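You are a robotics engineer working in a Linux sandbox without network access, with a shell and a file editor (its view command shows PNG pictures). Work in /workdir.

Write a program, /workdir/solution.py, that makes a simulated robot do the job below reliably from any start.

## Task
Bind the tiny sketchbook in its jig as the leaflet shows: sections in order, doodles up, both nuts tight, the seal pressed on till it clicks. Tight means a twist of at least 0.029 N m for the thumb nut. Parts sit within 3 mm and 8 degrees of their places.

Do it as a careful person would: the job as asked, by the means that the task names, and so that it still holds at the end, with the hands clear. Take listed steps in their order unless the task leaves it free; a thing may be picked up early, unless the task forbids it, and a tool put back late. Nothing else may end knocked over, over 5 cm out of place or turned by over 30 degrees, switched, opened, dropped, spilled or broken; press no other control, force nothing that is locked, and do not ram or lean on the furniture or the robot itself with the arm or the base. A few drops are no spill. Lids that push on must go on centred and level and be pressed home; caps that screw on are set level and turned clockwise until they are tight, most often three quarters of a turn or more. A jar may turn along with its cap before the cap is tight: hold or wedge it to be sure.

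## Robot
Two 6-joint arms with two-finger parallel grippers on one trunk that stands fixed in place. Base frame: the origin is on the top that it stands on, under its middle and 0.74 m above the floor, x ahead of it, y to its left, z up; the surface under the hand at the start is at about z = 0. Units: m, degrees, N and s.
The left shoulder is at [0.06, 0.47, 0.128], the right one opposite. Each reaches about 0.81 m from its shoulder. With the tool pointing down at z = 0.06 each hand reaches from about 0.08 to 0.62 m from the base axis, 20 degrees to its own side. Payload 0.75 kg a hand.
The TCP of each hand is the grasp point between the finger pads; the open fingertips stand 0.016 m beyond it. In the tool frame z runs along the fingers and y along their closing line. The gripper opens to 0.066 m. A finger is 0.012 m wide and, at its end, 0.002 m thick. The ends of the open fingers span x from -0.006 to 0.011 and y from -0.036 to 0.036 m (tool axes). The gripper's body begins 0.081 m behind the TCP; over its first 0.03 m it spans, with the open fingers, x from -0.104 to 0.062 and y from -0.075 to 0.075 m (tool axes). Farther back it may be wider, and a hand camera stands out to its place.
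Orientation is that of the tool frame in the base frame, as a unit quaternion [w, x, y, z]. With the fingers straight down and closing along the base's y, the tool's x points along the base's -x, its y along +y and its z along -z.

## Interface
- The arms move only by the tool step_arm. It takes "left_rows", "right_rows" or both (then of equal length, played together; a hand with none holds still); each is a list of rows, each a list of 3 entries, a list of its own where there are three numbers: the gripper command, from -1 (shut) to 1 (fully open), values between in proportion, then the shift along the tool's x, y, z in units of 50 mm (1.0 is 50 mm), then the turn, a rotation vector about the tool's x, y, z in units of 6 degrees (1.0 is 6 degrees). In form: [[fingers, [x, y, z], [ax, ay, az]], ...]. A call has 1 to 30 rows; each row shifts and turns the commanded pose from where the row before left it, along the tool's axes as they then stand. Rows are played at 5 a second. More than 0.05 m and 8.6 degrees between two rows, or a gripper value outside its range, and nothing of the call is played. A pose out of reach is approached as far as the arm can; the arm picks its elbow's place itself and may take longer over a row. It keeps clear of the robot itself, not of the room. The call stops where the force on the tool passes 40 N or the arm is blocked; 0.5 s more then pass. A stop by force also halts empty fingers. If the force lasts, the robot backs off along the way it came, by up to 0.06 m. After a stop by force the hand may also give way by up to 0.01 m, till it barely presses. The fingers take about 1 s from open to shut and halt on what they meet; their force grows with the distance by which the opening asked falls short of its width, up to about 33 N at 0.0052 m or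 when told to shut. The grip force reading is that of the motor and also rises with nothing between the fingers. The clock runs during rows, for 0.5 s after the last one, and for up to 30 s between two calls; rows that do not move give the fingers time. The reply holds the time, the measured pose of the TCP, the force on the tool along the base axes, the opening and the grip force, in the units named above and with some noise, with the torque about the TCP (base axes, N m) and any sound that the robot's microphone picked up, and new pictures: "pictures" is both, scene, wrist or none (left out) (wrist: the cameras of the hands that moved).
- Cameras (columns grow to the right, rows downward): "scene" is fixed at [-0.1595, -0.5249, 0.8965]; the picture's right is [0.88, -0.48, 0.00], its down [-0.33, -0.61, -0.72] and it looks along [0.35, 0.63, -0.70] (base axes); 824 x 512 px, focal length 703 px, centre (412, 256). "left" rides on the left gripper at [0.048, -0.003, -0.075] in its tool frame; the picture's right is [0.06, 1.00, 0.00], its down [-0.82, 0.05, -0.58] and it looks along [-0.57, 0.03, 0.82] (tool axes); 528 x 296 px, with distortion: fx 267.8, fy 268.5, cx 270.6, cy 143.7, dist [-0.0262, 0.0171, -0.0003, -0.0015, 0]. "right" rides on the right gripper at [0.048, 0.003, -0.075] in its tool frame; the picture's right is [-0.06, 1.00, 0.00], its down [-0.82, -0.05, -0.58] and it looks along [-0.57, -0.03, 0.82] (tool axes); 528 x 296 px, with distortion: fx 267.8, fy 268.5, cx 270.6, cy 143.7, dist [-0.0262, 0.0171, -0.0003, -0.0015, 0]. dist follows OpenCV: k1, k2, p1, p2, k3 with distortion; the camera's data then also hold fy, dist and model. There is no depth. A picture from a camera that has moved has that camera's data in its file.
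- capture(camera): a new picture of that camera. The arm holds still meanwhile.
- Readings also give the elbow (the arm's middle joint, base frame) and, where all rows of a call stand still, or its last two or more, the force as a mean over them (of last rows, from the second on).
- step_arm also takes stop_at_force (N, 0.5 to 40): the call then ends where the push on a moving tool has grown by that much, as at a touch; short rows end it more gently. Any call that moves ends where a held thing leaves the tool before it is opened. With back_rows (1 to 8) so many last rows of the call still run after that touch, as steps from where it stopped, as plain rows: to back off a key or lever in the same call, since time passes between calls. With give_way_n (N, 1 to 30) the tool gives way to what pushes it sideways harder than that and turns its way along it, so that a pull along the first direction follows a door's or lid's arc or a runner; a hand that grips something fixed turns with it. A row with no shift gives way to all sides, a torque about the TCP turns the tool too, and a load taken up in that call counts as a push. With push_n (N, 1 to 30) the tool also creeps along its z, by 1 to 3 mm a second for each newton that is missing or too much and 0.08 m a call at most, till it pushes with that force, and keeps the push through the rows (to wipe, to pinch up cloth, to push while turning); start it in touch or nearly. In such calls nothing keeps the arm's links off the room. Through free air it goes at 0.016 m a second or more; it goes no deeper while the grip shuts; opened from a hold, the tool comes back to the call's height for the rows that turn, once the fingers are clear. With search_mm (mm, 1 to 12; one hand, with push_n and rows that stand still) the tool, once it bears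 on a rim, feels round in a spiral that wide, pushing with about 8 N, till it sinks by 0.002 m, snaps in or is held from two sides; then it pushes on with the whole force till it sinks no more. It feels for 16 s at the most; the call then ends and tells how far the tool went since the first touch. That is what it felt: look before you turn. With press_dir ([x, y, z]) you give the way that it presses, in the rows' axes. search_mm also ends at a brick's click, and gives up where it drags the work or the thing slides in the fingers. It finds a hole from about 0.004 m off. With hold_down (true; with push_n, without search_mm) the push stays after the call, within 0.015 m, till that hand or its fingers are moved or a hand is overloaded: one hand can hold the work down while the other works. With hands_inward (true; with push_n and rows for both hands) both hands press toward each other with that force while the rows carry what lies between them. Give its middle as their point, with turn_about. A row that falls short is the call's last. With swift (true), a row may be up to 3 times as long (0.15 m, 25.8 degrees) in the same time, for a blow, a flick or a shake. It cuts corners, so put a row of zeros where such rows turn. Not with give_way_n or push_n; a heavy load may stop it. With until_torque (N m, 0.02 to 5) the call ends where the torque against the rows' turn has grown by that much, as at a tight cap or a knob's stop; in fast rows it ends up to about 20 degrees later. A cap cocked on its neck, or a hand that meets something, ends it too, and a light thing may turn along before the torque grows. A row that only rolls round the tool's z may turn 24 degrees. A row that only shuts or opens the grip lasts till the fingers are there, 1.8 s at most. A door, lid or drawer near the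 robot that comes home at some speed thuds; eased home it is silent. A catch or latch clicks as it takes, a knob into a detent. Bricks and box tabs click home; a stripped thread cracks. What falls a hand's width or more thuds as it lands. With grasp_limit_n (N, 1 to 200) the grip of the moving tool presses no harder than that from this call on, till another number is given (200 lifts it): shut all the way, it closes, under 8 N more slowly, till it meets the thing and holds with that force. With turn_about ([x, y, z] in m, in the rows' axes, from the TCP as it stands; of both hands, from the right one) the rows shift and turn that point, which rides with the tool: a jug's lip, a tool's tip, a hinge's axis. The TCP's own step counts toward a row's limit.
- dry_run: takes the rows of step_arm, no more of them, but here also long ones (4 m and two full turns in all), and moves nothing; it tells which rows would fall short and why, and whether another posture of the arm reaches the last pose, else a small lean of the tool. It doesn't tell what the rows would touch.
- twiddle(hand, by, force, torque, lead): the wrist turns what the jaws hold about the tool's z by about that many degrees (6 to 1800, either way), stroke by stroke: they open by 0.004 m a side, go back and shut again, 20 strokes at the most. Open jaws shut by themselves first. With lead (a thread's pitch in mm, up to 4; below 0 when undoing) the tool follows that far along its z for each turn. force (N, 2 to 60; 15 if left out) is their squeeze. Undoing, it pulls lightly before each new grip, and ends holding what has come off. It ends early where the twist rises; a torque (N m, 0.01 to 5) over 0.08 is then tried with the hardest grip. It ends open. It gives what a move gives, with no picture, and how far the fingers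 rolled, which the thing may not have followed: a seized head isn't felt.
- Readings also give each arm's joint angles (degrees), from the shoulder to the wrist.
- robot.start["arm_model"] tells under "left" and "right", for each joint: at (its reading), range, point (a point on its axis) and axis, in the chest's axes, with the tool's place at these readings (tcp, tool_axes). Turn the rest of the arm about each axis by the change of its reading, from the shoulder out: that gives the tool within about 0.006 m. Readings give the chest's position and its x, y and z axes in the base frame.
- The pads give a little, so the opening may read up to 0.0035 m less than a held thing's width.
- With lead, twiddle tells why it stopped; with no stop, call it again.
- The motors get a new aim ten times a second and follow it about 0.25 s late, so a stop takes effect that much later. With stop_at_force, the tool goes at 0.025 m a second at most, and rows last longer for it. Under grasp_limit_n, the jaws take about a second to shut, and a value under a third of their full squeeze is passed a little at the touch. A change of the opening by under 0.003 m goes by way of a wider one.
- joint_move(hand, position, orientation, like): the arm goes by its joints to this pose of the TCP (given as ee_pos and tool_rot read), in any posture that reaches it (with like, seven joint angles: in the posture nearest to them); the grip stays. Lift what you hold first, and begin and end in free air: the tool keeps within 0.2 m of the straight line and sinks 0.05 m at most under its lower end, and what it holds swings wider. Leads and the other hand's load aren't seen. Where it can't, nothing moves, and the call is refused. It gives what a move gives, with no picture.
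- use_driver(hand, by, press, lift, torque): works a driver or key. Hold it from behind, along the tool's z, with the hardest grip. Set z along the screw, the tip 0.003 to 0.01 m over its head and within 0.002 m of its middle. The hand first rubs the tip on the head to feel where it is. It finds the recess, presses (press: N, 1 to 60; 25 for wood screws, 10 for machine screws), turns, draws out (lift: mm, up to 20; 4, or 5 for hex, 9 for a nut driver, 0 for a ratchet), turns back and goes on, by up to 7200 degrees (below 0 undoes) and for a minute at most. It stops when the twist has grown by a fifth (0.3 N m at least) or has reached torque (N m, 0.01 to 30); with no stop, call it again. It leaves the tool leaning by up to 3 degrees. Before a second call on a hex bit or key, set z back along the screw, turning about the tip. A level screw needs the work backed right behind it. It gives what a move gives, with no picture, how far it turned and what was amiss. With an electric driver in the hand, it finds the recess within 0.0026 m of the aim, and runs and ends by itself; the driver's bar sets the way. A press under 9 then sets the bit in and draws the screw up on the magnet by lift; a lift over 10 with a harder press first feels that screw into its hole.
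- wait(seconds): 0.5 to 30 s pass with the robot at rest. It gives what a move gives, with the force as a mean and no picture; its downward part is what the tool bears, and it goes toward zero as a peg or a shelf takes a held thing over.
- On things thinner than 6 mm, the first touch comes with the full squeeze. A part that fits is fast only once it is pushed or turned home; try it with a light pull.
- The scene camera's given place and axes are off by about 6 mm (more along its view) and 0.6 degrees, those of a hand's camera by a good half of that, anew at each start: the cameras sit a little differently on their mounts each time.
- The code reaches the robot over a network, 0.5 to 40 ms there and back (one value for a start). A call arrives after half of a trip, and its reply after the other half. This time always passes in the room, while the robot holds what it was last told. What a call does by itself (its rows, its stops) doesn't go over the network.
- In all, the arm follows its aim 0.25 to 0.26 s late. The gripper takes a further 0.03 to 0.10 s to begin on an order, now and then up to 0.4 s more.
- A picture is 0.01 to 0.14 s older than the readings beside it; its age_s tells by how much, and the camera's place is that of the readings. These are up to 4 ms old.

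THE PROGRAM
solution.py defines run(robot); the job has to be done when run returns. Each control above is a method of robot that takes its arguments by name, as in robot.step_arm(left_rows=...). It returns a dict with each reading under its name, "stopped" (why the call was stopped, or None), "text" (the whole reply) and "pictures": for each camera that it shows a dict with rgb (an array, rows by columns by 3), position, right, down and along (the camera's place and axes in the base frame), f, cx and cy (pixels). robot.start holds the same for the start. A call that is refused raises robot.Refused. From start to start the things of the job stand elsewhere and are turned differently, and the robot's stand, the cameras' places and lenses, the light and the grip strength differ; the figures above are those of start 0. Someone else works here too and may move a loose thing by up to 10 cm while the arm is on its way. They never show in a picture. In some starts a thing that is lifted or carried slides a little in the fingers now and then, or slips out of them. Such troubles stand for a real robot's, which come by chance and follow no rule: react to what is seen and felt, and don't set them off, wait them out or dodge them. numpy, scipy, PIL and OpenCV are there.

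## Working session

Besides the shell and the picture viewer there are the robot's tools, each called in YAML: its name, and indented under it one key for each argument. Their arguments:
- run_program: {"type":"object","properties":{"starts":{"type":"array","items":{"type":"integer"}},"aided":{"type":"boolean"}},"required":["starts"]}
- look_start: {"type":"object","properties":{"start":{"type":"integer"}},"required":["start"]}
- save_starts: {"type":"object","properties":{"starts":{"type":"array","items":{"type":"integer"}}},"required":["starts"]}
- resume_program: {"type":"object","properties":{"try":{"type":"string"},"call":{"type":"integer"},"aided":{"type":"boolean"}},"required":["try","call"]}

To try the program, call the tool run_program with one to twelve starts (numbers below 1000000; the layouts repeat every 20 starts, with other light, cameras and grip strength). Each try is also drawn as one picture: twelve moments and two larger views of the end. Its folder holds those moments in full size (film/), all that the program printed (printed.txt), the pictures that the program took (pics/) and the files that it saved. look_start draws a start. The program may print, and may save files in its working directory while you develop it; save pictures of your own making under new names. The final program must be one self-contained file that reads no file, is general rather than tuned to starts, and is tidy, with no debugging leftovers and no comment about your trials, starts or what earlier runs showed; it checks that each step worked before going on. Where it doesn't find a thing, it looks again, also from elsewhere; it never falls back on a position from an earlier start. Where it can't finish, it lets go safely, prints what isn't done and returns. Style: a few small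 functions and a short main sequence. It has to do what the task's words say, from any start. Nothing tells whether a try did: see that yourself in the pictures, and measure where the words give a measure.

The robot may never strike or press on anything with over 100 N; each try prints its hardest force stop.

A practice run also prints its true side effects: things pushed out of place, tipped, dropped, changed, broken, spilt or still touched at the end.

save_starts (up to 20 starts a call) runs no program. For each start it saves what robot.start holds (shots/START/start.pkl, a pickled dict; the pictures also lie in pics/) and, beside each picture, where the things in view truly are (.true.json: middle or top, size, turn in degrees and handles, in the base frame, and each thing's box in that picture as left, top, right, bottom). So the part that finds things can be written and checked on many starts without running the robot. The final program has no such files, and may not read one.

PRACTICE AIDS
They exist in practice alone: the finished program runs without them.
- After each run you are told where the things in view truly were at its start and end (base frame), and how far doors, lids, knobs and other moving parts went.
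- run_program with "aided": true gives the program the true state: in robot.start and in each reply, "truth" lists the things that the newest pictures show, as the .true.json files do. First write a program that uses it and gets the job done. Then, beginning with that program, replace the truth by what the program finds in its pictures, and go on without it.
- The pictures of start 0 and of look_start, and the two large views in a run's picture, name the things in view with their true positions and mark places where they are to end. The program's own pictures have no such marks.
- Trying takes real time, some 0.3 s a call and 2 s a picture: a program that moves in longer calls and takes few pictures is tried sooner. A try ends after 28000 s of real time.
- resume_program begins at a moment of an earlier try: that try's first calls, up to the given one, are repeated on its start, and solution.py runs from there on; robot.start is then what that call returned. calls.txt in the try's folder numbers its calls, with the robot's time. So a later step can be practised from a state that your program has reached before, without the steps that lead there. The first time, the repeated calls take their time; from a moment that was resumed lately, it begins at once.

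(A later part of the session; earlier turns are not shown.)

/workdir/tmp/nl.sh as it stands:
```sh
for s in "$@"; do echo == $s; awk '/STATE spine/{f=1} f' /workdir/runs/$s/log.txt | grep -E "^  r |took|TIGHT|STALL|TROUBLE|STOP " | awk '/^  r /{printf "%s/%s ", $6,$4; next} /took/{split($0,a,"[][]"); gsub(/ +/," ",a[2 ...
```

```bash
cd /workdir/runs; awk '/STATE spine/{f=1} f' 024_start49/log.txt | grep -A12 "DIP thumb" | head -14 | cut -c1-170; echo; awk '/STATE nut1|STATE thumb1/{f=1} f' 024_start47/log.txt | grep -B12 -A3 "come off" | cut -c1-150; bash ../tmp/nl.sh 024_start46 024_start53 024_start54 024_start58 024_start59 | cut -c1-200 | awk '/^==/{n=0} {n++} n<=13 || /TIGHT|TROUBLE/'
```

```text
  DIP thumb nut [ 0.3  0.5 -3.2] [0.1 0.2 1. ] held [ 0.   1.5 -2.1] [ 0. -0.  0.]
  r 0 Mz 0.01 lag 1.03 w 11.2 [279.9 214.4  60.8] [  -0.2    0.3 -122. ] 
  c396 fingers 20 -> 20.3 grip 0.1 z 60.4
  c413 settle err [ 1.6 -4.7 -3.2] [-1.3 -0.7  0.4]
  c414 fingers 0 -> 10.9 grip 25.0 z 54.6
  took [-2.6  3.7  0.4] [  -1.3    1.5 -151.1] seat [279.5 215.3  54.2] [ 0.   0.  -0.4]
  c416 fingers 20 -> 19.8 grip 0.4 z 54.3
  r 331 Mz -0.01 lag 1.33 w 19.8 [276.4 218.6  54.2] [  -1.3    1.3 -151.2] 
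  c424 settle err [0.3 0.1 0.5] [-0.3 -0.5  0.2]
  c425 fingers 0 -> 10.9 grip 24.5 z 57.8
  took [-0.4 -0.1  3.6] [  -0.8    0.3 -150.5] seat [279.5 215.3  54.2] [ 0.   0.  -0.4]
  r 222 Mz 0.05 lag 1.53 w 10.7 [280.7 214.9  57.6] [  0.1   0.3 100.1] 
  STALL 0.2

  STALL 1.02
  c556 fingers 20 -> 20.2 grip 0.0 z 57.0
  c558 settle err [ 0.4 -0.1 -0.2] [0.2 0.4 0.5]
  c559 fingers 0 -> 10.4 grip 23.3 z 57.2
  took [-0.5 -0.5  3. ] [   0.6   -0.4 -151.4] seat [295.5 217.8  54.2] [0. 0. 0.]
  r 302 Mz 0.05 lag 1.30 w 10.6 [295.8 217.7  57.2] [ -0.7   0.  179.9] 
  r 272 Mz 0.03 lag 1.57 w 10.6 [294.8 216.3  57. ] [ -0.6   0.2 150.1] 
  r 242 Mz -0.01 lag 1.02 w 3.8 [289.3 213.4  57. ] [ -0.1   0.3 119. ] 
  c564 fingers 20 -> 19.7 grip 0.2 z 57.0
  c581 settle err [ 4.3  0.9 -0.1] [ 0.2 -0.3 -0.4]
  c582 fingers 0 -> 0.0 grip 6.3 z 58.9
  took [-6.  -5.6  4.7] [  -0.6   -1.1 -153.3] seat [295.5 217.8  54.2] [0. 0. 0.]
TROUBLE the nut has come off its post
  c584 fingers 12 -> 11.3 grip 0.0 z 58.9
  c585 move l to [283.9 208.9  83.9] [  -1.2   -0.9 -153. ] err [0.5 0.7 0.3] [ 0.2 -0.   0.5] F [ 1.9 -2.3 -1.5] w 12.0
  c587 move l to [350.5 313.6  49.8] [ 0. -0. -0.] err [-1.9  1.4 -1.2] [-0.  -0.1  0.6] F [-3.2  1.5 -3.8] w 65.7
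== 024_start46
0.59/0.07 
[-0.9 0.1 3.7] 0.46/0.03 0.50/0.0 0.21/-0.06 
[-0.2 0.2 3.7] 0.44/0.0 0.28/0.04 0.46/0.01 
[-0.5 0.3 3.4] 0.37/0.05 0.69/0.07 0.65/0.05 
[ 0.8 -0.9 4.3] 0.98/0.05 0.59/0.02 0.74/0.02 
[-0.5 -0.2 3.1] 0.75/-0.01 0.80/-0.04 0.57/-0.04 0.31/0.0 0.52/-0.03 0.81/-0.03 0.26/-0.01 1.01/0.1 0.55/-0.02 0.62/-0.04 0.79/-0.02 
[-0. 0.1 3.2] 0.53/-0.06 0.82/-0.03 0.53/0.01 0.88/0.03 0.64/0.02 0.74/-0.05 0.86/0.01 0.78/-0.05 0.66/-0.02 0.40/0.03 0.98/0.02 
[-0. -0.3 3.3] 0.30/-0.04 0.36/-0.03 0.46/-0.07 0.73/0.05 0.66/-0.01 0.93/0.01 1.39/0.05 1.46/0.11 0.93/0.06 1.30/0.09 1.73/0.15 STALL(0.78)
[-0.1 0.1 3.6] 1.26/0.11    STOP left stopped in row 3 (left hand): the held0.00/-0.06 
[-1.7 1.6 2.9] 1.22/0.09 0.82/0.04 1.42/0.17 0.63/0.04 
[-0.3 -0.1 3. ]  TROUBLE the nut has come off its post0.56/0.01 
[-1.2 -0.6 3.1]  TROUBLE the nut has come off its post TROUBLE the jig is not to be seen TROUBLE the jig is not to be seen TROUBLE the jig is not to be seen TROUBLE the jig is not to be seen
== 024_start53
0.71/-0.02 
[-0.6 -0.8 3.4] 0.48/0.04 0.59/0.03 0.82/0.06 
[-0.3 -0. 3.6] 0.54/0.04 0.70/0.01 0.61/-0.07 
[-0.5 0.5 3.3] 0.86/0.11 0.78/0.07 0.62/-0.03 
[-0.4 0.1 3.4] 1.06/0.02 1.12/0.01 0.65/0.01 
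[-0. -0. 3.5] 1.08/-0.02 1.09/-0.05 1.00/0.02 0.64/-0.03 0.50/-0.04 0.77/0.01 1.06/0.01 1.08/0.01 0.89/0.03 0.78/0.03 0.99/-0.02 
[0.1 0.3 3.8] 1.22/-0.01 0.74/-0.04 0.94/-0.06 1.12/-0.03 1.18/-0.01 0.78/0.0 1.00/-0.04 0.81/-0.02 0.90/-0.06 0.84/0.0 0.62/-0.01 
[ 0. -0.1 2.8] 0.66/-0.02 1.17/0.06 1.63/0.1 1.92/0.16 STALL(0.94)
[-0.2 -0.1 2.7] 1.66/0.09 2.05/0.2 STALL(0.94)
[-0.2 -0.2 2.6] 2.06/0.19 STALL(0.94)   TIGHT True [329.7 117.1  54.2] [ 0.   0.  -1.4]1.19/-0.02 
[-1.4 -0.3 3.8] 1.23/-0.03 STALL(0.2)
[-0.9 -0.9 3.7] 1.30/0.01 STALL(0.2)
[-1.3 -0.2 3.7] 1.54/0.05 STALL(0.2)   TIGHT False [297.1 118.   54.2] [ 0.   0.  -1.1]
== 024_start54
0.77/-0.02 
[-0.3 -0.4 3.4] 0.49/-0.04 0.53/-0.03 0.91/-0.04 
[0. 0.2 3.4] 0.39/-0.01 0.65/-0.03 0.66/-0.03 
[-0.8 -0.5 2.6] 0.63/-0.01 0.84/0.01 1.12/0.02 
[-0.1 0.2 4.1] 0.93/-0.05 1.34/0.08 1.09/0.0 
[ 0.4 -0. 2.9] 1.33/0.08 1.48/0.06 STALL(0.66)
[-0.4 -0. 3.4] 1.41/0.05 0.91/-0.03 1.06/0.07 1.22/0.04 1.26/0.06 1.38/0.08 1.51/0.07 0.84/0.0 1.10/-0.02 1.14/0.01 1.11/0.01 
[ 0.1 -0.4 2.8] 1.36/0.02 1.23/0.03 1.20/0.07 1.21/0.01 1.16/-0.02 1.23/0.08 1.16/0.07 1.30/0.06 1.00/0.01 1.34/0.07 1.42/0.05 
[ 0.1 -0.4 2.8] 1.16/0.1 1.40/0.06 1.56/0.06 1.94/0.24 2.20/0.14 STALL(1.23)
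[ 0.1 -0.5 4.5] 1.89/0.11 1.76/0.12 2.36/0.2 STALL(1.3)
[0.1 0.1 3.6] 1.58/0.11 1.49/0.02 1.52/0.08 
[-0. -0.3 3.8] 1.40/0.13 
[-0.9 -1.2 3.7]  TROUBLE the nut has come off its post0.68/-0.04 
[-0.3 0.4 3.1]  TROUBLE the nut has come off its post TROUBLE the jig is not to be seen TROUBLE the jig is not to be seen TROUBLE the jig is not to be seen TROUBLE the jig is not to be seen TROUBLE th
== 024_start58
0.58/0.06 
[-0.2 -0.1 3.3] 0.84/0.06 0.48/0.07 -0.02/-0.02 
[-0. -0.1 3.7] 0.55/0.03 0.30/0.07 0.36/-0.06 
[ 0.6 -0.4 2.8] 0.20/0.08 0.37/-0.06 0.33/-0.07 
[ 0.1 -0.4 2.7] 0.74/0.07 0.86/0.04 0.19/-0.05 
[ 0. -0.5 4.1] 0.73/0.0 0.84/-0.04 0.55/-0.04 0.90/0.02 0.46/0.03 0.75/0.06 0.68/0.05 0.29/0.04 0.20/-0.03 0.59/0.07 0.92/0.07 
[ 0.3 -0.1 3.8] 0.31/-0.01 0.66/0.04 -0.13/-0.04 0.73/0.02 0.35/0.01 0.48/0.05 0.80/0.07 0.55/-0.04 0.38/-0.06 0.56/-0.04 0.34/-0.06 
[-0.3 0.2 2.9] 0.54/-0.07 0.05/-0.08 0.36/0.0 0.89/0.03 0.21/-0.01 0.55/0.14 0.68/0.06 1.26/0.11 0.95/0.09 1.12/0.09 0.72/0.05 
[ 0.1 -0.2 3.2] 1.24/0.13    STOP left stopped in row 3 (left hand): the held0.00/0.02 
[-0.2 -0.2 2.7] 1.14/0.08 1.80/0.22 STALL(0.68)
[-0.3 -0.3 3.3] 1.30/0.11 0.97/0.16 
[ 0.4 -0.3 3.1] 1.08/0.09 1.59/0.15 
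[-0.1 -0.1 3.2] 0.97/0.04 0.66/0.01 0.65/0.09 1.73/0.32 STALL(0.87)   TIGHT False [278.7 217.4  54.2] [ 0.   0.  -0.2]
== 024_start59
0.72/0.04 
[-0.1 -0. 2.8] 0.77/0.02 0.43/0.03 0.85/0.07 
[0. 0.2 3.2] 0.68/0.01 0.86/0.02 1.35/0.08 
[ 0.5 -0.8 2.9] 0.97/0.07 0.77/0.06 1.34/0.03 
[-0.2 -0.2 3.3] 1.15/0.08 0.75/0.09 1.24/0.02 
[-0.6 0.4 3.1] 0.89/0.0 1.20/0.01 1.19/0.04 0.85/0.09 1.05/0.05 1.09/0.05 0.82/0.07 1.12/0.06 1.10/0.04 0.98/0.04 1.34/-0.01 
[-0.2 -0. 3.2] 0.83/-0.06 1.12/-0.03 1.17/0.03 1.25/0.02 1.32/0.06 1.22/0.0 1.08/0.07 0.95/0.06 0.97/0.01 1.10/0.03 1.23/0.0 
[-0.3 -0.6 3.3] 1.18/0.06 1.41/0.04 1.23/0.09 1.83/0.16 1.95/0.18 1.62/0.11 0.82/-0.03 
[-0.6 0.5 2.7] 2.07/0.14 STALL(1.23)
[ 0.1 -0.1 3.3] 1.73/0.15 1.20/0.0 2.71/0.27 STALL(1.22)
[-0.7 0.7 3.2] 1.17/0.04 1.39/0.05 2.16/0.19 STALL(1.23)   TIGHT True [329.2 170.8  54.2] [ 0.  0. -0.]1.18/0.04 
[-0.2 -1.3 3.1] 1.23/-0.01 STALL(0.2)
[-0.2 -0. 2.9] 1.40/-0.03 STALL(0.2)   TIGHT False [299.1 171.2  54.2] [ 0.   0.  -2.6]
```

```bash
cd /workdir/dev; ls; wc -l src/*.py; cat src/d_arm.py
```

```text
S.py
_st.py
ba1.py
ba2.py
build.py
cal1.py
col1.py
col2.py
dbg.py
dv.py
e1.py
e2.py
e3.py
e4.py
e5.py
fing.py
geo1.py
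geo2.py
geo3.py
kin.py
kin_.py
lay.py
lib0.py
log.txt
mk.py
mont.py
sh.py
src
src_bak1
src_bak2
src_bak3
t1.py
t10.py
t11.py
t12.py
t13.py
t14.py
t15.py
t16.py
t17.py
t2.py
t20.py
t21.py
t22.py
t3.py
t4.py
t5.py
t6.py
t7.py
t8.py
t9.py
vis0.py
x1.py
x2.py
x3.py
x4.py
x5.py
x6.py
x7.py
   76 src/a_geom.py
   42 src/b_shapes.py
  102 src/c_view.py
  213 src/d_arm.py
   49 src/e_calib.py
  277 src/f_parts.py
  278 src/g_bench.py
  213 src/h_job.py
 1250 total
# ---------------------------------------------------------------- arms

JOINTS = [0, 1, 3, 4, 5, 6]
TOOL_TO_HAND = np.array([[0, 1, 0, 0], [1, 0, 0, 0], [0, 0, -1, 16 * MM], [0, 0, 0, 1]])
OPEN, ROLL = 66 * MM, 165 * DEG
FRICTION = np.array([0.16, 0.66, 0.48, 0.16, 0.28, 0.24]) * DEG  # how far each joint trails its command


class Arm:
    def __init__(self, robot, side):
        self.robot, self.side = robot, side
        model, chest = robot.start["arm_model"][side], np.array(robot.start["chest position"])
        self.zero, self.limits = np.radians(model["at"])[JOINTS], np.radians(model["range"])[JOINTS]
        self.pivots, self.axes = np.array(model["point"])[JOINTS] + chest, np.array(model["axis"])[JOINTS]
        self.axes /= np.linalg.norm(self.axes, axis=1, keepdims=True)
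        self.home = pose(model["tcp"] + chest, Rotation.from_matrix(np.transpose(model["tool_axes"])).as_rotvec())
        self.offsets = np.zeros(6)                           # true joint angles less those read
        self.sag = np.array([[0, -0.75, -0.4, 0, 0, -0.1], [0, -0.37, 0, 0, 0, 0]]) * DEG  # and its growth with reach
        self.nudges = np.tile(1.4 * FRICTION, (2, 1))        # the pulses that just start a joint, down and up
        self.table = np.zeros(3)                             # the chroma of the table in this arm's camera
        self.opening, self.held, self.span, self.clicked = OPEN, None, 0, False
        self.read(robot.start)
        picture = robot.start["pictures"][side]
        axes = Rotation.from_matrix(np.transpose([picture["right"], picture["down"], picture["along"]]))
        self.mount = inverse(self.hand) @ pose(picture["position"], axes.as_rotvec())
        self.mount_by_fingers(picture)
        self.resync()

    def forward(self, angles):
        """The hand's pose at these joint angles, and its Jacobian."""
        T, axes, pivots = np.eye(4), [], []
        for axis, pivot, angle in zip(self.axes, self.pivots, angles - self.zero):
            axes.append(T[:3, :3] @ axis)
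            pivots.append(apply(T, pivot))
            T = T @ pose(pivot, axis * angle) @ pose(-pivot)
        T = T @ self.home @ TOOL_TO_HAND
        return T, np.c_[np.cross(axes, T[:3, 3] - pivots), axes].T

    def backward(self, goal, angles=None):
        """The joint angles for a pose of the hand, or None where it has none."""
        if angles is None:
            bearing = np.arctan2(*(goal[:3, 3] - self.pivots[0])[1::-1])
            sign = np.sign(self.axes[0, 2])
            angles = np.array([sign * bearing, 0.2, 1.8, 0, 1.1, sign * wrap(bearing - yaw_of(goal) + np.pi / 2)])
        for _ in range(40):
            T, J = self.forward(angles)
            miss = np.r_[goal[:3, 3] - T[:3, 3], vector(goal @ inverse(T))[3:]]
            if np.abs(miss).max() < 1e-6:
                return np.r_[angles[:5], wrap(angles[5])]
            step = np.linalg.lstsq(J, miss, rcond=None)[0]
            angles = angles + step * min(1, 0.3 / np.abs(step).max())
        return None

    def reaches(self, *goals):
        margin = np.array([5, 5, 18, 60, 5, 5]) * DEG
        angles = [self.backward(goal) for goal in goals]
        return all(q is not None and np.all((q > self.limits[:, 0] + margin) & (q < self.limits[:, 1] - margin))
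                   for q in angles)

    def read(self, reply):
        w, x, y, z = reply[self.side + "_tool_rot"]
        tool = pose(reply[self.side + "_ee_pos"], Rotation.from_quat([x, y, z, w]).as_rotvec())
        self.angles = self.backward(tool @ TOOL_TO_HAND, np.radians(reply[self.side + "_joint angles"])[JOINTS])
        self.width, self.reply = reply[self.side + "_grip_width"], reply
        self.clicked |= any(sound in str(reply.get("heard")) for sound in ("snap", "click"))

    @property
    def hand(self):
        return self.forward(self.angles + self.offsets)[0]

    def load(self, angles):
        return np.array([1, (np.linalg.norm((self.forward(angles)[0][:3, 3] - self.pivots[0])[:2]) - 0.35) / 0.1])

    def slack(self, angles):
        """The command that just holds the joints at these angles."""
        return angles + self.load(angles) @ self.sag

    def leaning(self):
        """The command that holds the arm where it is and lets it follow what it holds downward."""
        down = -np.sign(self.forward(self.angles)[1][2, 1]) * np.eye(6)[1]
        return self.slack(self.angles) + FRICTION * down

    def resync(self):
        """Gives the arm an absolute command where it stands, since rows only tell how the command changes."""
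        aim = self.slack(self.angles)
        tool = self.forward(aim)[0] @ inverse(TOOL_TO_HAND)
        self.read(self.robot.joint_move(hand=self.side, position=tool[:3, 3].tolist(),
                                        orientation=np.roll(Rotation.from_matrix(tool[:3, :3]).as_quat(), 1).tolist(),
                                        like=self.reply[self.side + "_joint angles"]))
        self.aim, self.synced = aim, True

    def row(self, step):
        return [2 * self.opening / OPEN - 1, (step[:3] / 0.05).tolist(), (step[3:] / (6 * DEG)).tolist()]

    def rows(self, commands):
        tools = [self.forward(q)[0] @ inverse(TOOL_TO_HAND) for q in [self.aim, *commands]]
        return [self.row(vector(inverse(a) @ b)) for a, b in zip(tools, tools[1:])]

    def clears_base(self, goal):
        """Whether the gripper's body keeps clear of the arm's own base, with a little to spare."""
        way = (self.pivots[0] - apply(goal, (0, 0, 0.1)))[:2]
        if np.linalg.norm(way) > 0.21:
            return True
        end = self.backward(shift(*(12 * MM * way / np.linalg.norm(way))) @ goal) - self.offsets
        rows = self.rows(np.linspace(self.aim, end, 13)[1:])
        return "fall short" not in self.robot.dry_run(**{self.side + "_rows": rows})["text"]

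    def send(self, rows, aim, **options):
        """Plays rows that end at this command. Tells why they were cut short, which leaves the command unknown."""
        self.read(self.robot.step_arm(**{self.side + "_rows": rows}, **options))
        stopped = self.reply["stopped"] or next((key for key in self.reply if "out of reach" in key), "")
        self.aim, self.synced = (self.angles, False) if stopped else (aim, self.synced)
        return stopped

    def play(self, commands, **options):
        for first in range(0, len(commands), 30):
            some = commands[first:first + 30]
            stopped = self.send(self.rows(some), some[-1], **options)
            if stopped:
                raise Trouble(f"the {self.side} arm was {stopped}")

    def roll_left(self):
        """How far the hand can still roll clockwise."""
        return self.angles[5] + ROLL

    def roll(self, angle, pace, hold, **options):
        """Takes up a command, then rolls the hand clockwise by the last joint alone."""
        count = int(abs(angle) / pace) + 1
        aim = self.backward(self.forward(hold)[0] @ upright((0, 0, 0), -angle), hold - np.eye(6)[5] * angle)
        return self.send(self.rows([hold]) + [self.row(np.eye(6)[5] * angle / count)] * count, aim, **options)

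    def push(self, force, **options):
        """Presses along the fingers."""
        self.send([self.row(np.zeros(6))] * 8, self.aim, push_n=force, **options)
        self.aim, self.synced = self.angles, False

    def move(self, *goals, speed=1.0, learn=True, **options):
        """Goes through these poses, each joint led by its friction, and leaves the joints slack at the last one."""
        commands, start = [], self.angles
        for goal in goals:
            if not self.reaches(goal):
                raise Trouble(f"the {self.side} arm does not reach {goal[:3, 3].round(3)}")
            end = self.backward(goal) - self.offsets
            travel = end - start
            length = max(np.abs(travel).max() / (5 * DEG), *(
                np.linalg.norm(part) / most for q in (start, end)
                for part, most in zip(np.split(self.forward(q)[1] @ travel, 2), (35 * MM, 6.5 * DEG))))
            count = int(length / speed) + 2
            pace = np.minimum(1, np.minimum(np.arange(count), np.arange(count)[::-1]) / 2 + 0.5)
            lead = FRICTION * np.tanh(travel / (0.1 * DEG))
            commands += [self.slack(start + travel * done) + lead for done in np.cumsum(pace) / pace.sum()]
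            start = end
        self.play(commands + [commands[-1], self.slack(end)], **options)
        if not self.synced and self.hand[2, 3] > 25 * MM:
            self.resync()
        elif learn:
            self.sag += np.outer(self.load(end) * (0.2, 0.06), (end - self.angles) * (np.abs(travel) > 1 * DEG))

    def lower(self, goal):
        """Goes down to a pose. Where friction holds the hand short of it, it aims lower by as much."""
        self.move(goal @ shift(z=20 * MM), goal, speed=0.3, learn=False)
        short = self.hand[2, 3] - goal[2, 3]
        if short > 1.5 * MM:
            self.move(shift(z=-short) @ goal, speed=0.3, learn=False)

    def settle(self, goal, point=(0, 0, 0), within=0.4 * MM):
        """Taps the joints with short pulses till a point of the hand is where the goal puts it."""
        tapped, wrist = [0, 1, 2, 5], self.aim[3:5]
        for _ in range(16):
            hand, J = self.forward(self.angles + self.offsets)
            miss, twist = apply(goal, point) - apply(hand, point), wrap(yaw_of(goal) - yaw_of(hand))
            if np.hypot(*miss[:2]) < within and abs(miss[2]) < 2 * within and abs(twist) < within / (30 * MM):
                return
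            J = np.vstack([J[:3] + np.cross(J[3:].T, hand[:3, :3] @ point).T, 20 * MM * J[5]])[:, tapped]
            step = np.zeros(6)
            step[tapped] = np.linalg.solve(J, np.r_[miss, 20 * MM * twist])
            step[tapped] *= np.abs(step[tapped]) * np.linalg.norm(J, axis=0) > 0.45 * within
            way, before, hold = np.sign(step), self.angles, self.slack(self.angles + step)
            which, hold[3:5] = ((way > 0).astype(int), np.arange(6)), wrist
            self.play([hold + way * self.nudges[which], hold])
            short = np.abs(step) - (self.angles - before) * way
            change = np.where(short > 0.8 * np.abs(step), 0.15, np.clip(0.6 * short / FRICTION, -0.3, 0.15))
            self.nudges[which] += np.abs(way) * change * FRICTION
            self.nudges = np.clip(self.nudges, 0.7 * FRICTION, 3 * FRICTION)

    def fingers(self, opening, **options):
        self.opening = opening
        self.play([self.aim], **options)

    def release(self, opening):
        """Stops bearing on things, then opens the fingers."""
        self.play([self.slack(self.angles)])
        self.held = None
        self.fingers(opening)

    def mount_by_fingers(self, picture):
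        """Corrects the camera's place on the hand from where the fingers show."""
        view = View(picture, self.mount)
        dark = -np.log(view.rgb.mean(axis=2) + 25)
        hand, _ = view.fit(finger_edges(self.width), np.eye(4), spread(20, 20, 0.4, 0.4), (25, 16, 10, 6, 3, 2), dark)
        self.mount = inverse(hand) @ self.mount

    def look(self):
        self.play([self.aim], pictures="wrist")
        hand = self.hand
        view = View(self.reply["pictures"][self.side], hand @ self.mount, self.table)
        for finger in np.split(finger_edges(self.width), 2):
            outline = view.pixels(apply(hand, finger[:, :3]))
            ends, roots = outline[[0, -1]], outline[[13, -14]]
            view.hide(np.vstack([outline, ends + 8 * (ends - roots)]))
        return view
```

```bash
cd /workdir/dev; cat src/h_job.py
```

```text
# ---------------------------------------------------------------- binding

STALL = 0.8 * DEG     # the wrist trails its command by so much more under 0.08 N m, over twice what makes a nut tight
FREE_RUN = 1300 * DEG  # a nut runs over two strokes farther than this before it meets the strip


def measure(bench, part):
    """Looks how the part sits in the left hand."""
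    arm = bench.left
    view, T = arm.look(), arm.hand @ arm.held
    if part.round:
        T, score = best_fit(view, part, T @ np.array(part.variants), spread(3, 0.1, 0.1, 0.01) * [0.1, 1, 1, 1, 1, 1])
    else:
        T, score = best_fit(view, part, [T @ pose(turn=(x * DEG, 0, 0)) for x in (0, 8, 16, -8)], spread(3, 1.5, 4, 3))
    if score < (0.2 if part.round else 0.35):
        raise Trouble(f"the {part.name} has shifted in the fingers")
    arm.held = inverse(arm.hand) @ T


def enter(bench, part, goal, depth):
    """Lines the held part up just over a pose, then dips it with the shoulder, which moves it least aside."""
    arm = bench.left
    bench.travel(arm, shift(z=10 * MM) @ goal @ inverse(arm.held))
    measure(bench, part)
    angles = arm.backward(goal @ inverse(arm.held))
    up = np.eye(6)[1] / arm.forward(angles)[1][2, 1]
    over = arm.forward(angles + 2.5 * MM * up)[0]
    arm.move(over, speed=0.2)
    arm.settle(over, apply(arm.held, (0, part.hole_y, 0)))
    arm.move(arm.forward(arm.angles + arm.offsets - (2.5 * MM + depth) * up)[0], speed=0.06, learn=False)


def inspect(bench):
    """Looks at the book from over the posts."""
    return bench.look_from(bench.left, bench.book @ shift(y=6 * MM, z=POST_TOP + 10 * MM))


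def verify(bench, view, part, goal, allowed):
    """Makes sure that a part lies where it should. Gives its pose."""
    leans = [pose(turn=(x * DEG, y * DEG, 0)) for x, y in ((0, 0), (5, 0), (-5, 0), (0, 5), (0, -5))]
    T, score = best_fit(view, part, goal @ np.array(leans), spread(3, 1.5, 3, 3))
    if score < 0.4 or np.any(np.abs(vector(inverse(goal) @ T)) > allowed):
        bench.hint = T
        raise Trouble(f"the {part.name} does not lie in its place")
    return T


def follow_posts(bench, view):
    """Takes note of where the posts stand. They hardly show against the strip, but that fits them closely."""
    if STRIP in bench.stack:
        for nut in bench.taken:
            view.hide(view.pixels(apply(nut, np.vstack([circle(0, 0, z, 7 * MM, 12)[:, :3] for z in (0, 12 * MM)]))))
        strip = bench.book @ shift(0, POST_Y, bench.level - STRIP.height)
        starts = [strip @ shift(y=y * MM) for y in (0, -2, 2)]
        T, score = best_fit(view, STRIP, starts, spread(2, 0.1, 0.1, 2))
        if score > 0.4:
            bench.book = at_height(T @ shift(y=-POST_Y), JIG_BED)
    else:
        T, score = view.fit(BACK.marks(view.eye(bench.book)), bench.book, spread(2, 0.1, 0.1, 2), (3, 2, 1.5))
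        if score > 0.7:
            bench.book = bench.book @ nudge(0.5 * vector(inverse(bench.book) @ T))


def lay_cover(bench, part):
    """Lays the back cover between the jig's guides."""
    bed = bench.jig @ shift(z=JIG_BED)
    enter(bench, part, bed @ shift(z=4 * MM), 4 * MM)
    bench.let_go(bench.left, 22 * MM)
    view = inspect(bench)
    T = verify(bench, view, part, bed, spread(2, 2.5, 3, 2.5))
    bench.book = best_fit(view, part, [at_height(T, JIG_BED)], spread(2, 0.1, 0.1, 2))[0]
    bench.stack.append(part)
    follow_posts(bench, view)


def thread(bench, part):
    """Puts a part over both posts and lays it on the stack."""
    arm, on = bench.left, bench.book @ shift(y=POST_Y - part.hole_y)
    if arm.held[0, 0] < 0:
        on = on @ upright((0, 0, 0), np.pi)
    for _ in range(3):
        enter(bench, part, on @ shift(z=POST_TOP), 6 * MM)
        measure(bench, part)
        if apply(inverse(bench.book) @ arm.hand @ arm.held, (0, part.hole_y, 0))[2] < POST_TOP - 2 * MM:
            break
    else:
        raise Trouble(f"the {part.name} misses the posts")
    arm.move(on @ shift(z=bench.level + max(0, arm.held[2, 3]) + 0.7 * MM) @ inverse(arm.held), speed=0.1, learn=False)
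    bench.let_go(arm, POST_TOP - bench.level)
    view = inspect(bench)
    verify(bench, view, part, on @ shift(z=bench.level), spread(2.5, 3.5, 6, 5))
    bench.stack.append(part)
    follow_posts(bench, view)


def dip(bench, part, tip, depth):
    """Lowers a round part over the tip of a pin. Where it only bears on the tip, it is tried a little aside."""
    arm = bench.left
    arm.clicked = False
    for x, y in ((0, 0), (0, 0.9), (0, -0.9), (0.9, 0), (-0.9, 0)):
        enter(bench, part, tip @ shift(x * MM, y * MM), depth)
        if arm.clicked or (inverse(tip) @ arm.hand @ arm.held)[2, 3] < -1.5 * MM:
            return
    raise Trouble(f"the {part.name} does not go on")


def take_nut(arm, seat):
    """Opens, rolls back as far as the wrist goes and takes the nut anew, with the hand's axis on the post."""
    stand = lambda: upright(apply(seat, (0, 0, 3.2 * MM)), yaw_of(arm.hand))
    arm.release(20 * MM)
    if not arm.synced or tilt_of(arm.hand) > 1.5 * DEG:
        arm.move(stand(), speed=0.2, learn=False)
    arm.roll(arm.roll_left() - 2 * ROLL, 23 * DEG, arm.slack(arm.angles))
    arm.settle(stand(), within=0.5 * MM)
    arm.fingers(0, grasp_limit_n=28)


def stroke(arm, seat, lags, step):
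    """Rolls in steps as far as the wrist goes. Tells whether it stalled, and the places that the hand went through."""
    hold, path = arm.leaning(), []
    while arm.roll_left() > 25 * DEG and arm.width > 9.7 * MM and apart(arm.hand, seat) < 3 * MM:
        if arm.roll(step, 16 * DEG, hold):
            break
        hold, lag = arm.aim, (arm.angles - arm.aim)[5]
        if lag > np.median(lags[-15:]) + STALL:
            return True, path
        lags.append(lag)
        path.append(arm.hand[:2, 3])
    return False, path


def tighten(arm, seat):
    """Turns the nut till the wrist stalls in three strokes running. Tells whether it did so, and no sooner than due."""
    lags, turned, stalls = [0.2 * DEG] * 3, 0, 0
    for _ in range(20):
        try:
            take_nut(arm, seat)
        except Trouble:
            continue
        if arm.width < 5 * MM:
            raise Trouble("the nut has come off its post")
        step = (110 if turned < FREE_RUN else 30) * DEG
        stalled, path = stroke(arm, seat, lags, step)
        turned, stalls = turned + step * len(path), stalls + 1 if stalled else 0 if path else stalls
        if stalls == 3:
            return turned > FREE_RUN
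        if arm.roll_left() < 25 * DEG and not stalled:
            seat = upright((*np.mean(path, 0), seat[2, 3]))
    return False


def screw(bench, part):
    """Starts a nut on a free post and turns it tight."""
    arm, post = bench.left, shift(-POST_X if bench.taken else POST_X, POST_Y, bench.level)
    dip(bench, part, at_height(bench.book @ post, JIG_BED + POST_TOP), 4.5 * MM)
    arm.roll(min(arm.roll_left(), 180 * DEG), 15 * DEG, arm.leaning())
    if not tighten(arm, bench.book @ post):
        raise Lost("a nut does not run down and get tight")
    bench.taken.append(bench.book @ post)
    bench.let_go(arm, 15 * MM)
    follow_posts(bench, inspect(bench))
    find_stud(bench, arm.look())


def find_stud(bench, view):
    """Takes note of where the tip of the front cover's stud is."""
    tip = bench.book @ shift(0, STUD_Y, bench.level - STRIP.height - FRONT.height + STUD_TOP)
    fits = [view.fit(circle(0, 0, 0, 1.3 * MM, 16), tip @ shift(x * MM, y * MM), spread(2, 0.01, 0.01, 0.01), (3, 2, 1.5),
                     view.tints[..., 2]) for x in (-1, 0, 1) for y in (-1.5, 0, 1.5)]
    bench.stud = max(fits + [(tip, 0.2)], key=lambda fit: fit[1])[0]


def press(bench, part):
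    """Sets the seal on the stud and presses it till it clicks."""
    arm = bench.left
    dip(bench, part, bench.stud, 3.5 * MM)
    arm.fingers(0, grasp_limit_n=25)
    for force in (3, 6, 12):
        arm.push(force)
        if arm.clicked:
            break
    else:
        raise Trouble("the seal does not click")
    bench.let_go(arm, 20 * MM)
    verify(bench, inspect(bench), part, bench.stud @ shift(z=FRONT.height - STUD_TOP), spread(2, 3, 10, 180))


def install(bench, part, put):
    """Fetches a part and puts it in, and tries again if that fails."""
    for attempt in range(8):
        try:
            if attempt:
                bench.recover()
            if attempt > 1:
                bench.follow_jig()
            bench.fetch(part)
            return put(bench, part)
        except (Trouble, bench.left.robot.Refused) as trouble:
            print(f"{part.name}: {trouble}")
    raise Lost(f"the {part.name} could not be put in")


def run(robot):
    bench = Bench(robot)
    steps = [(BACK, lay_cover), *[(part, thread) for part in (*PAGES, FRONT, STRIP)], (NUT, screw), (NUT, screw), (SEAL, press)]
    try:
        bench.calibrate()
        while steps:
            install(bench, *steps[0])
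            steps.pop(0)
    except (Trouble, Lost, robot.Refused) as reason:
        print(f"Stopped, since {reason}. Not bound in: {', '.join(part.name for part, _ in steps)}.")
    bench.withdraw()
```

```bash
cd /workdir/dev; cat src/g_bench.py
```

```text
# ---------------------------------------------------------------- finding and fetching

HANDOVER = np.array([0.14, 0.05, 0])
PEDESTAL = 15 * MM


def survey_pose(x, y):
    return upright((x, y, 0.2), np.pi / 2) @ pose(turn=(15 * DEG, 0, 0))


def at_height(T, z):
    return upright((T[0, 3], T[1, 3], z), yaw_of(T))


def finger_points(grip):
    """Points of the room that the fingers take up and sweep through, in the hand's frame."""
    return np.array([[side * x, y, z] for z in np.arange(0, 41, 5) * MM for side in (1, -1)
                     for x in np.linspace(grip.span / 2 - MM, grip.opening / 2 + 2 * MM + 0.43 * z, 5)
                     for y in np.linspace(-MM - 0.34 * z, 9 * MM + 0.21 * z, 5)])


def crossing(eyes, points):
    """The point nearest to the rays from these eyes through these points."""
    rays = [(point - eye) / np.linalg.norm(point - eye) for eye, point in zip(eyes, points)]
    across = [np.eye(3) - np.outer(ray, ray) for ray in rays]
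    return np.linalg.solve(sum(across), sum(A @ eye for A, eye in zip(across, eyes)))


class Bench:
    """Both arms, the jig with the book in it, and what is known about where the parts lie."""

    def __init__(self, robot):
        self.left, self.right = Arm(robot, "left"), Arm(robot, "right")
        self.jig = self.book = None   # the book's frame is that of the back cover
        self.stud = None              # the tip of the stud on the front cover
        self.stack = []               # the parts that lie on the jig's bed, from the lowest up
        self.areas, self.surveys = [], 0
        self.hint = None              # where the wanted part was last
        self.taken = []               # places of nuts that are on their posts
        self.failed = []              # poses of a hand in which it got nothing

    @property
    def level(self):
        return sum(part.height for part in self.stack)

    def over_jig(self, points, margin=0):
        return np.all(np.abs(apply(inverse(self.jig), points)[..., :2]) < np.array([55, 70]) * MM + margin, -1)

    def blocked(self, points):
        """Whether one of these points lies in the jig, its corner guides or the stack."""
        x, y, z = apply(inverse(self.jig), points).T / MM
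        guides = (np.abs(np.abs(x) - 24) < 7) & (np.abs(np.abs(y) - 21) < 7) & (z < 40.5)
        stack = (np.abs(x) < 24) & (np.abs(y) < 21) & (z < (JIG_BED + self.level) / MM - 1)
        posts = (np.hypot(np.abs(x) - 16, y - 17) < 4) & (z < 62) & (self.level > 0)
        return np.any(guides | stack | posts | self.over_jig(points, 2 * MM) & (z < JIG_TOP / MM - 2.5))

    def route(self, arm, goal):
        """Up, across and down to a pose, no higher than the way needs."""
        height = 0.08
        if self.jig is not None and arm.reaches(goal):
            way = [arm.forward(q)[0][:3, 3] for q in np.linspace(arm.angles + arm.offsets, arm.backward(goal), 16)]
            height = 0.08 if np.any(self.over_jig(way, 25 * MM)) else 0.05
        legs = [at_height(T, height) for T in (arm.hand, goal) if T[2, 3] < height - 10 * MM]
        return [leg for leg in legs if arm.reaches(leg)] + [goal]

    def travel(self, arm, goal):
        """Takes a hand to a pose. The other hand makes room first."""
        other, side = (self.right, -1) if arm is self.left else (self.left, 1)
        if side * (other.hand[1, 3] - goal[1, 3]) < 0.26 and apart(other.hand, goal) < 0.34:
            away = [upright((0.28, goal[1, 3] + side * 0.29, 0.11), yaw) for yaw in (yaw_of(other.hand), np.pi / 2)]
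            other.move(*self.route(other, away[0] if other.reaches(away[0]) else away[1]))
        arm.move(*self.route(arm, goal))

    def look_from(self, arm, goal):
        arm.opening = OPEN
        self.travel(arm, goal)
        return arm.look()

    def find_jig(self):
        for y in (0.16, 0.08, 0.24, 0.32, 0.0):
            jig = sight_jig(self.look_from(self.left, survey_pose(0.22, y)), edges=JIG_PLATE)
            if jig is not None:
                return at_height(jig, 0)
        raise Trouble("the jig is not to be seen")

    def calibrate(self):
        """Looks at the jig from several sides, to learn its place, the arms' errors and the table's colour."""
        jig, sightings = self.find_jig(), []
        eyes = {self.left: apply(jig, [(-0.02, -0.07, 0.18), (-0.09, 0, 0.2), (-0.07, 0.1, 0.17), (0.06, 0.04, 0.21),
                                       (0, 0.075, 0.17)]),
                self.right: [(0.36, -0.1, 0.28), (0.28, -0.06, 0.22), (0.15, 0, 0.24), (0.2, -0.06, 0.31)]}
        for arm in eyes:
            tints = []
            for goal in filter(arm.reaches, [gaze(arm, eye, jig[:3, 3] + (0, 0, JIG_TOP)) for eye in eyes[arm]]):
                view = self.look_from(arm, goal)
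                seen = sight_jig(view, jig)
                if seen is not None:
                    sightings.append((arm, arm.angles, inverse(view.camera) @ seen))
                    around = rectangle(0.15, 0.17, 0, 5 * MM)[:, :3]
                    tints.append(view.tints_at(seen, around)[view.seen(view.pixels(apply(seen, around)))])
            if len(tints) < 2:
                raise Trouble(f"the {arm.side} camera does not find the jig")
            arm.table = np.median(np.vstack(tints), 0)
        self.jig = calibrate(list(eyes), sightings, jig)
        self.book = self.stud = self.jig @ shift(z=JIG_BED)

    def follow_jig(self):
        """Looks whether the jig has been moved, and with it the book."""
        stand = gaze(self.left, apply(self.jig, (0, 0.075, 0.17)), apply(self.jig, (0, 0, JIG_TOP)))
        seen = sight_jig(self.look_from(self.left, stand), self.jig, JIG_PLATE)
        moved = (self.find_jig() if seen is None else at_height(seen, 0)) @ inverse(self.jig)
        if np.abs(apply(moved @ self.jig, JIG_PLATE[:, :3]) - apply(self.jig, JIG_PLATE[:, :3])).max() > 2.5 * MM:
            self.jig, self.book, self.stud, *self.taken = [moved @ T for T in (self.jig, self.book, self.stud, *self.taken)]

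    def scan(self, arm, x, y):
        """Takes a picture from high up. Gives the areas in it to be searched: the table, the jig and the stack."""
        view = self.look_from(arm, survey_pose(x, y))
        middle = view.on_plane([view.centre], 0.013)[0]
        on_jig = [(view, apply(self.jig, (0, 0, z)), radius) for z, radius in ((JIG_TOP, 0.09), (JIG_BED + self.level, 0.04))]
        return [(view, middle, 0.2)] + on_jig * bool(self.over_jig(middle, 0.08))

    def survey(self):
        """Takes new pictures of the whole table, each time from somewhat different places."""
        x, dy = [(0.2, 0), (0.17, 0.065), (0.26, -0.03)][self.surveys % 3]
        self.surveys += 1
        stands = [(self.right, x + 0.03, y) for y in (-0.06, -0.2)] + [(self.left, x, y) for y in (0.51, 0.37, 0.23, 0.09)]
        self.areas = [area for arm, x, y in stands for area in self.scan(arm, x, y + dy)]

    def look_around(self, T):
        x, y = np.clip(T[:2, 3] - (0.06, 0), (0.12, -0.3), (0.3, 0.55))
        self.areas[:0] = self.scan(self.left if y > 0 else self.right, max(x, 0.2) if abs(y) > 0.27 else x, y)

    def places(self, part):
        """Where a part may lie: where it was last, where it shows well, where it shows faintly; then all anew."""
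        hint, self.hint = self.hint, None
        if hint is not None:
            yield hint
            self.look_around(hint)
        for attempt in range(3):
            if attempt or not self.areas:
                self.survey()
            tried, faint = [], []
            is_new = lambda T: T[0, 3] < self.jig[0, 3] + 0.2 and all(apart(T, S) > 0.015 for S in tried + self.taken)
            for area in list(self.areas):
                for T, score in spot(part, *area):
                    if score > 0.7 and is_new(T):
                        tried.append(T)
                        yield T
                    elif score > 0.2:
                        faint.append((T, score))
            for T, _ in sorted(faint, key=lambda fit: -fit[1]):
                if is_new(T) and len(tried) < 3 + attempt:
                    tried.append(T)
                    yield T

    def choose(self, part, T):
        """An arm that can take the part, and its grip. The left arm does the binding, so it comes first."""
        def rank(option):
            arm, grip = option
            grasp = T @ grip.pose
            failures = sum(np.all(np.abs(vector(inverse(S) @ grasp)) < spread(6, 6, 10, 20)) for S in self.failed)
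            awkward = abs(wrap(yaw_of(grasp) - (0 if arm is self.left else np.pi))) * (not isinstance(part, Page))
            order = 0 if arm is self.left and grip.final else 1 if arm is self.right else 2
            return failures, order, grip.final == part.round, awkward

        grips = [grip for grip in part.grips() if not (part.round and grip.final and T[2, 3] > 0)]
        for arm, grip in sorted([(arm, grip) for arm in (self.left, self.right) for grip in grips], key=rank):
            grasp = T @ grip.pose
            if (tilt_of(grasp) < 40 * DEG and arm.reaches(grasp, grasp @ shift(y=3 * MM, z=40 * MM))
                    and not self.blocked(apply(grasp, finger_points(grip))) and arm.clears_base(grasp)):
                return arm, grip
        return None, None

    def sight(self, arm, part, T, stand):
        """Looks from close by for a part that should be about there. Gives its pose, or None."""
        lowest, highest = (JIG_TOP, 0.06) if self.over_jig(T[:3, 3]) else (0, PEDESTAL)
        middle, eyes, tops = np.r_[T[:2, 3], np.clip(T[2, 3], lowest, highest)], [], []
        for aside in (20 * MM, -10 * MM) if part.round else (0,):
            view = self.look_from(arm, stand @ shift(x=aside) if arm.reaches(stand @ shift(x=aside)) else stand)
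            fits = [T for T, score in spot(part, view, middle, 0.02 if eyes else 0.05)
                    if score > 0.35 and all(apart(T, S) > 0.01 for S in self.taken)]
            if not fits:
                return None
            middle = fits[0][:3, 3]
            eyes.append(view.camera[:3, 3])
            tops.append(apply(fits[0], (0, 0, part.height)))
        if part.round:
            top = crossing(eyes, tops)
            if top[2] < part.height + 3.5 * MM:
                top = np.r_[view.on_plane(view.pixels(top), part.height)[0, :2], part.height]
            return shift(*(top - (0, 0, part.height)))
        return fits[0]

    def locate(self, part):
        """Brings an open hand over the part. Gives the arm, its grip and the part's pose."""
        for T in self.places(part):
            arm, grip = self.choose(part, T)
            for _ in range(3):
                if arm is None:
                    break
                aim, looker = T @ grip.pose, arm
                T = self.sight(arm, part, T, aim @ shift(y=3 * MM, z=35 * MM))
                arm, grip = (None, None) if T is None else self.choose(part, T)
                if arm is looker and np.all(np.abs(vector(inverse(aim) @ T @ grip.pose)) < spread(10, 15, 12, 15)):
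                    return arm, grip, T
        raise Lost(f"the {part.name} is not to be found")

    def pick(self, arm, part, grip, T):
        """Takes the part at this pose. How high a round part sits in the fingers is felt from the table."""
        grasp, arm.opening, self.hint = T @ grip.pose, grip.opening, T
        self.failed.append(grasp)
        if part.round and grip.final:
            arm.move(grasp @ shift(z=20 * MM), at_height(grasp, -3 * MM), speed=0.2, learn=False)
            grasp = shift(z=arm.hand[2, 3]) @ grasp
            arm.move(grasp, speed=0.2, learn=False)
        else:
            arm.lower(grasp)
        if grip.span < 20 * MM:
            arm.settle(grasp, within=0.7 * MM)
        arm.fingers(0, grasp_limit_n=10)
        if abs(arm.width - grip.span + 0.5 * MM) > 2.5 * MM:
            raise Trouble("the fingers closed on something else or on nothing")
        arm.held, self.hint = shift(0, *(inverse(arm.hand) @ grasp)[1:3, 3]) @ inverse(grip.pose), None
        arm.held, arm.span = shift(*arm.held[:3, 3]) if part.round else arm.held, arm.width
        self.failed.pop()
        for view, _, _ in self.areas:
            view.hide(view.pixels(apply(T, circle(0, 0, part.height / 2, max(part.depth / 2, 10 * MM), 8)[:, :3])))
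        arm.move(shift(z=20 * MM) @ grasp, speed=0.4, learn=False)

    def let_go(self, arm, rise=25 * MM):
        arm.release(min(OPEN, arm.width + 12 * MM))
        arm.move(shift(z=rise) @ arm.hand, speed=0.4, learn=False)

    def relay(self, arm):
        """Sets the held part down on the table, where the left arm can take it the way it needs to."""
        goals = [upright(HANDOVER, yaw * DEG) @ inverse(arm.held) for yaw in (0, 45, -45, 90, -90, 135, -135, 180)]
        goal = next((goal for goal in goals if arm.reaches(goal, shift(z=50 * MM) @ goal)), goals[0])
        self.travel(arm, shift(z=25 * MM) @ goal)
        arm.move(shift(z=max(0, -0.5 * MM - goal[2, 3])) @ goal, speed=0.25, learn=False)
        self.hint = at_height(arm.hand @ arm.held, 0)
        self.let_go(arm)

    def fetch(self, part):
        """Gets the part into the left hand."""
        for _ in range(4):
            arm, grip, T = self.locate(part)
            self.pick(arm, part, grip, T)
            if arm is self.left and grip.final:
                return
            self.relay(arm)
        raise Trouble(f"the {part.name} could not be taken the right way")

    def unload(self, arm):
        """Sets down what a hand holds and lifts it clear. Tells whether the part had slipped out."""
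        if arm.held is not None:
            arm.play([arm.aim] * 5)
            if abs(arm.width - arm.span) > 1.5 * MM:
                arm.held = None
                return True
            arm.move(shift(z=12 * MM) @ arm.hand, speed=0.2, learn=False)
            self.relay(arm)
        elif arm.hand[2, 3] < 0.07:
            self.let_go(arm)
        return False

    def recover(self):
        """Empties the hands after a step that failed, and looks where a part that slipped out has got to."""
        for arm in (self.left, self.right):
            if self.unload(arm):
                self.look_around(arm.hand)

    def withdraw(self):
        for arm in (self.left, self.right):
            try:
                self.unload(arm)
                arm.move(at_height(arm.hand, max(arm.hand[2, 3], 0.14)), speed=0.5)
            except (Trouble, arm.robot.Refused) as trouble:
                print(f"While clearing away: {trouble}")
```

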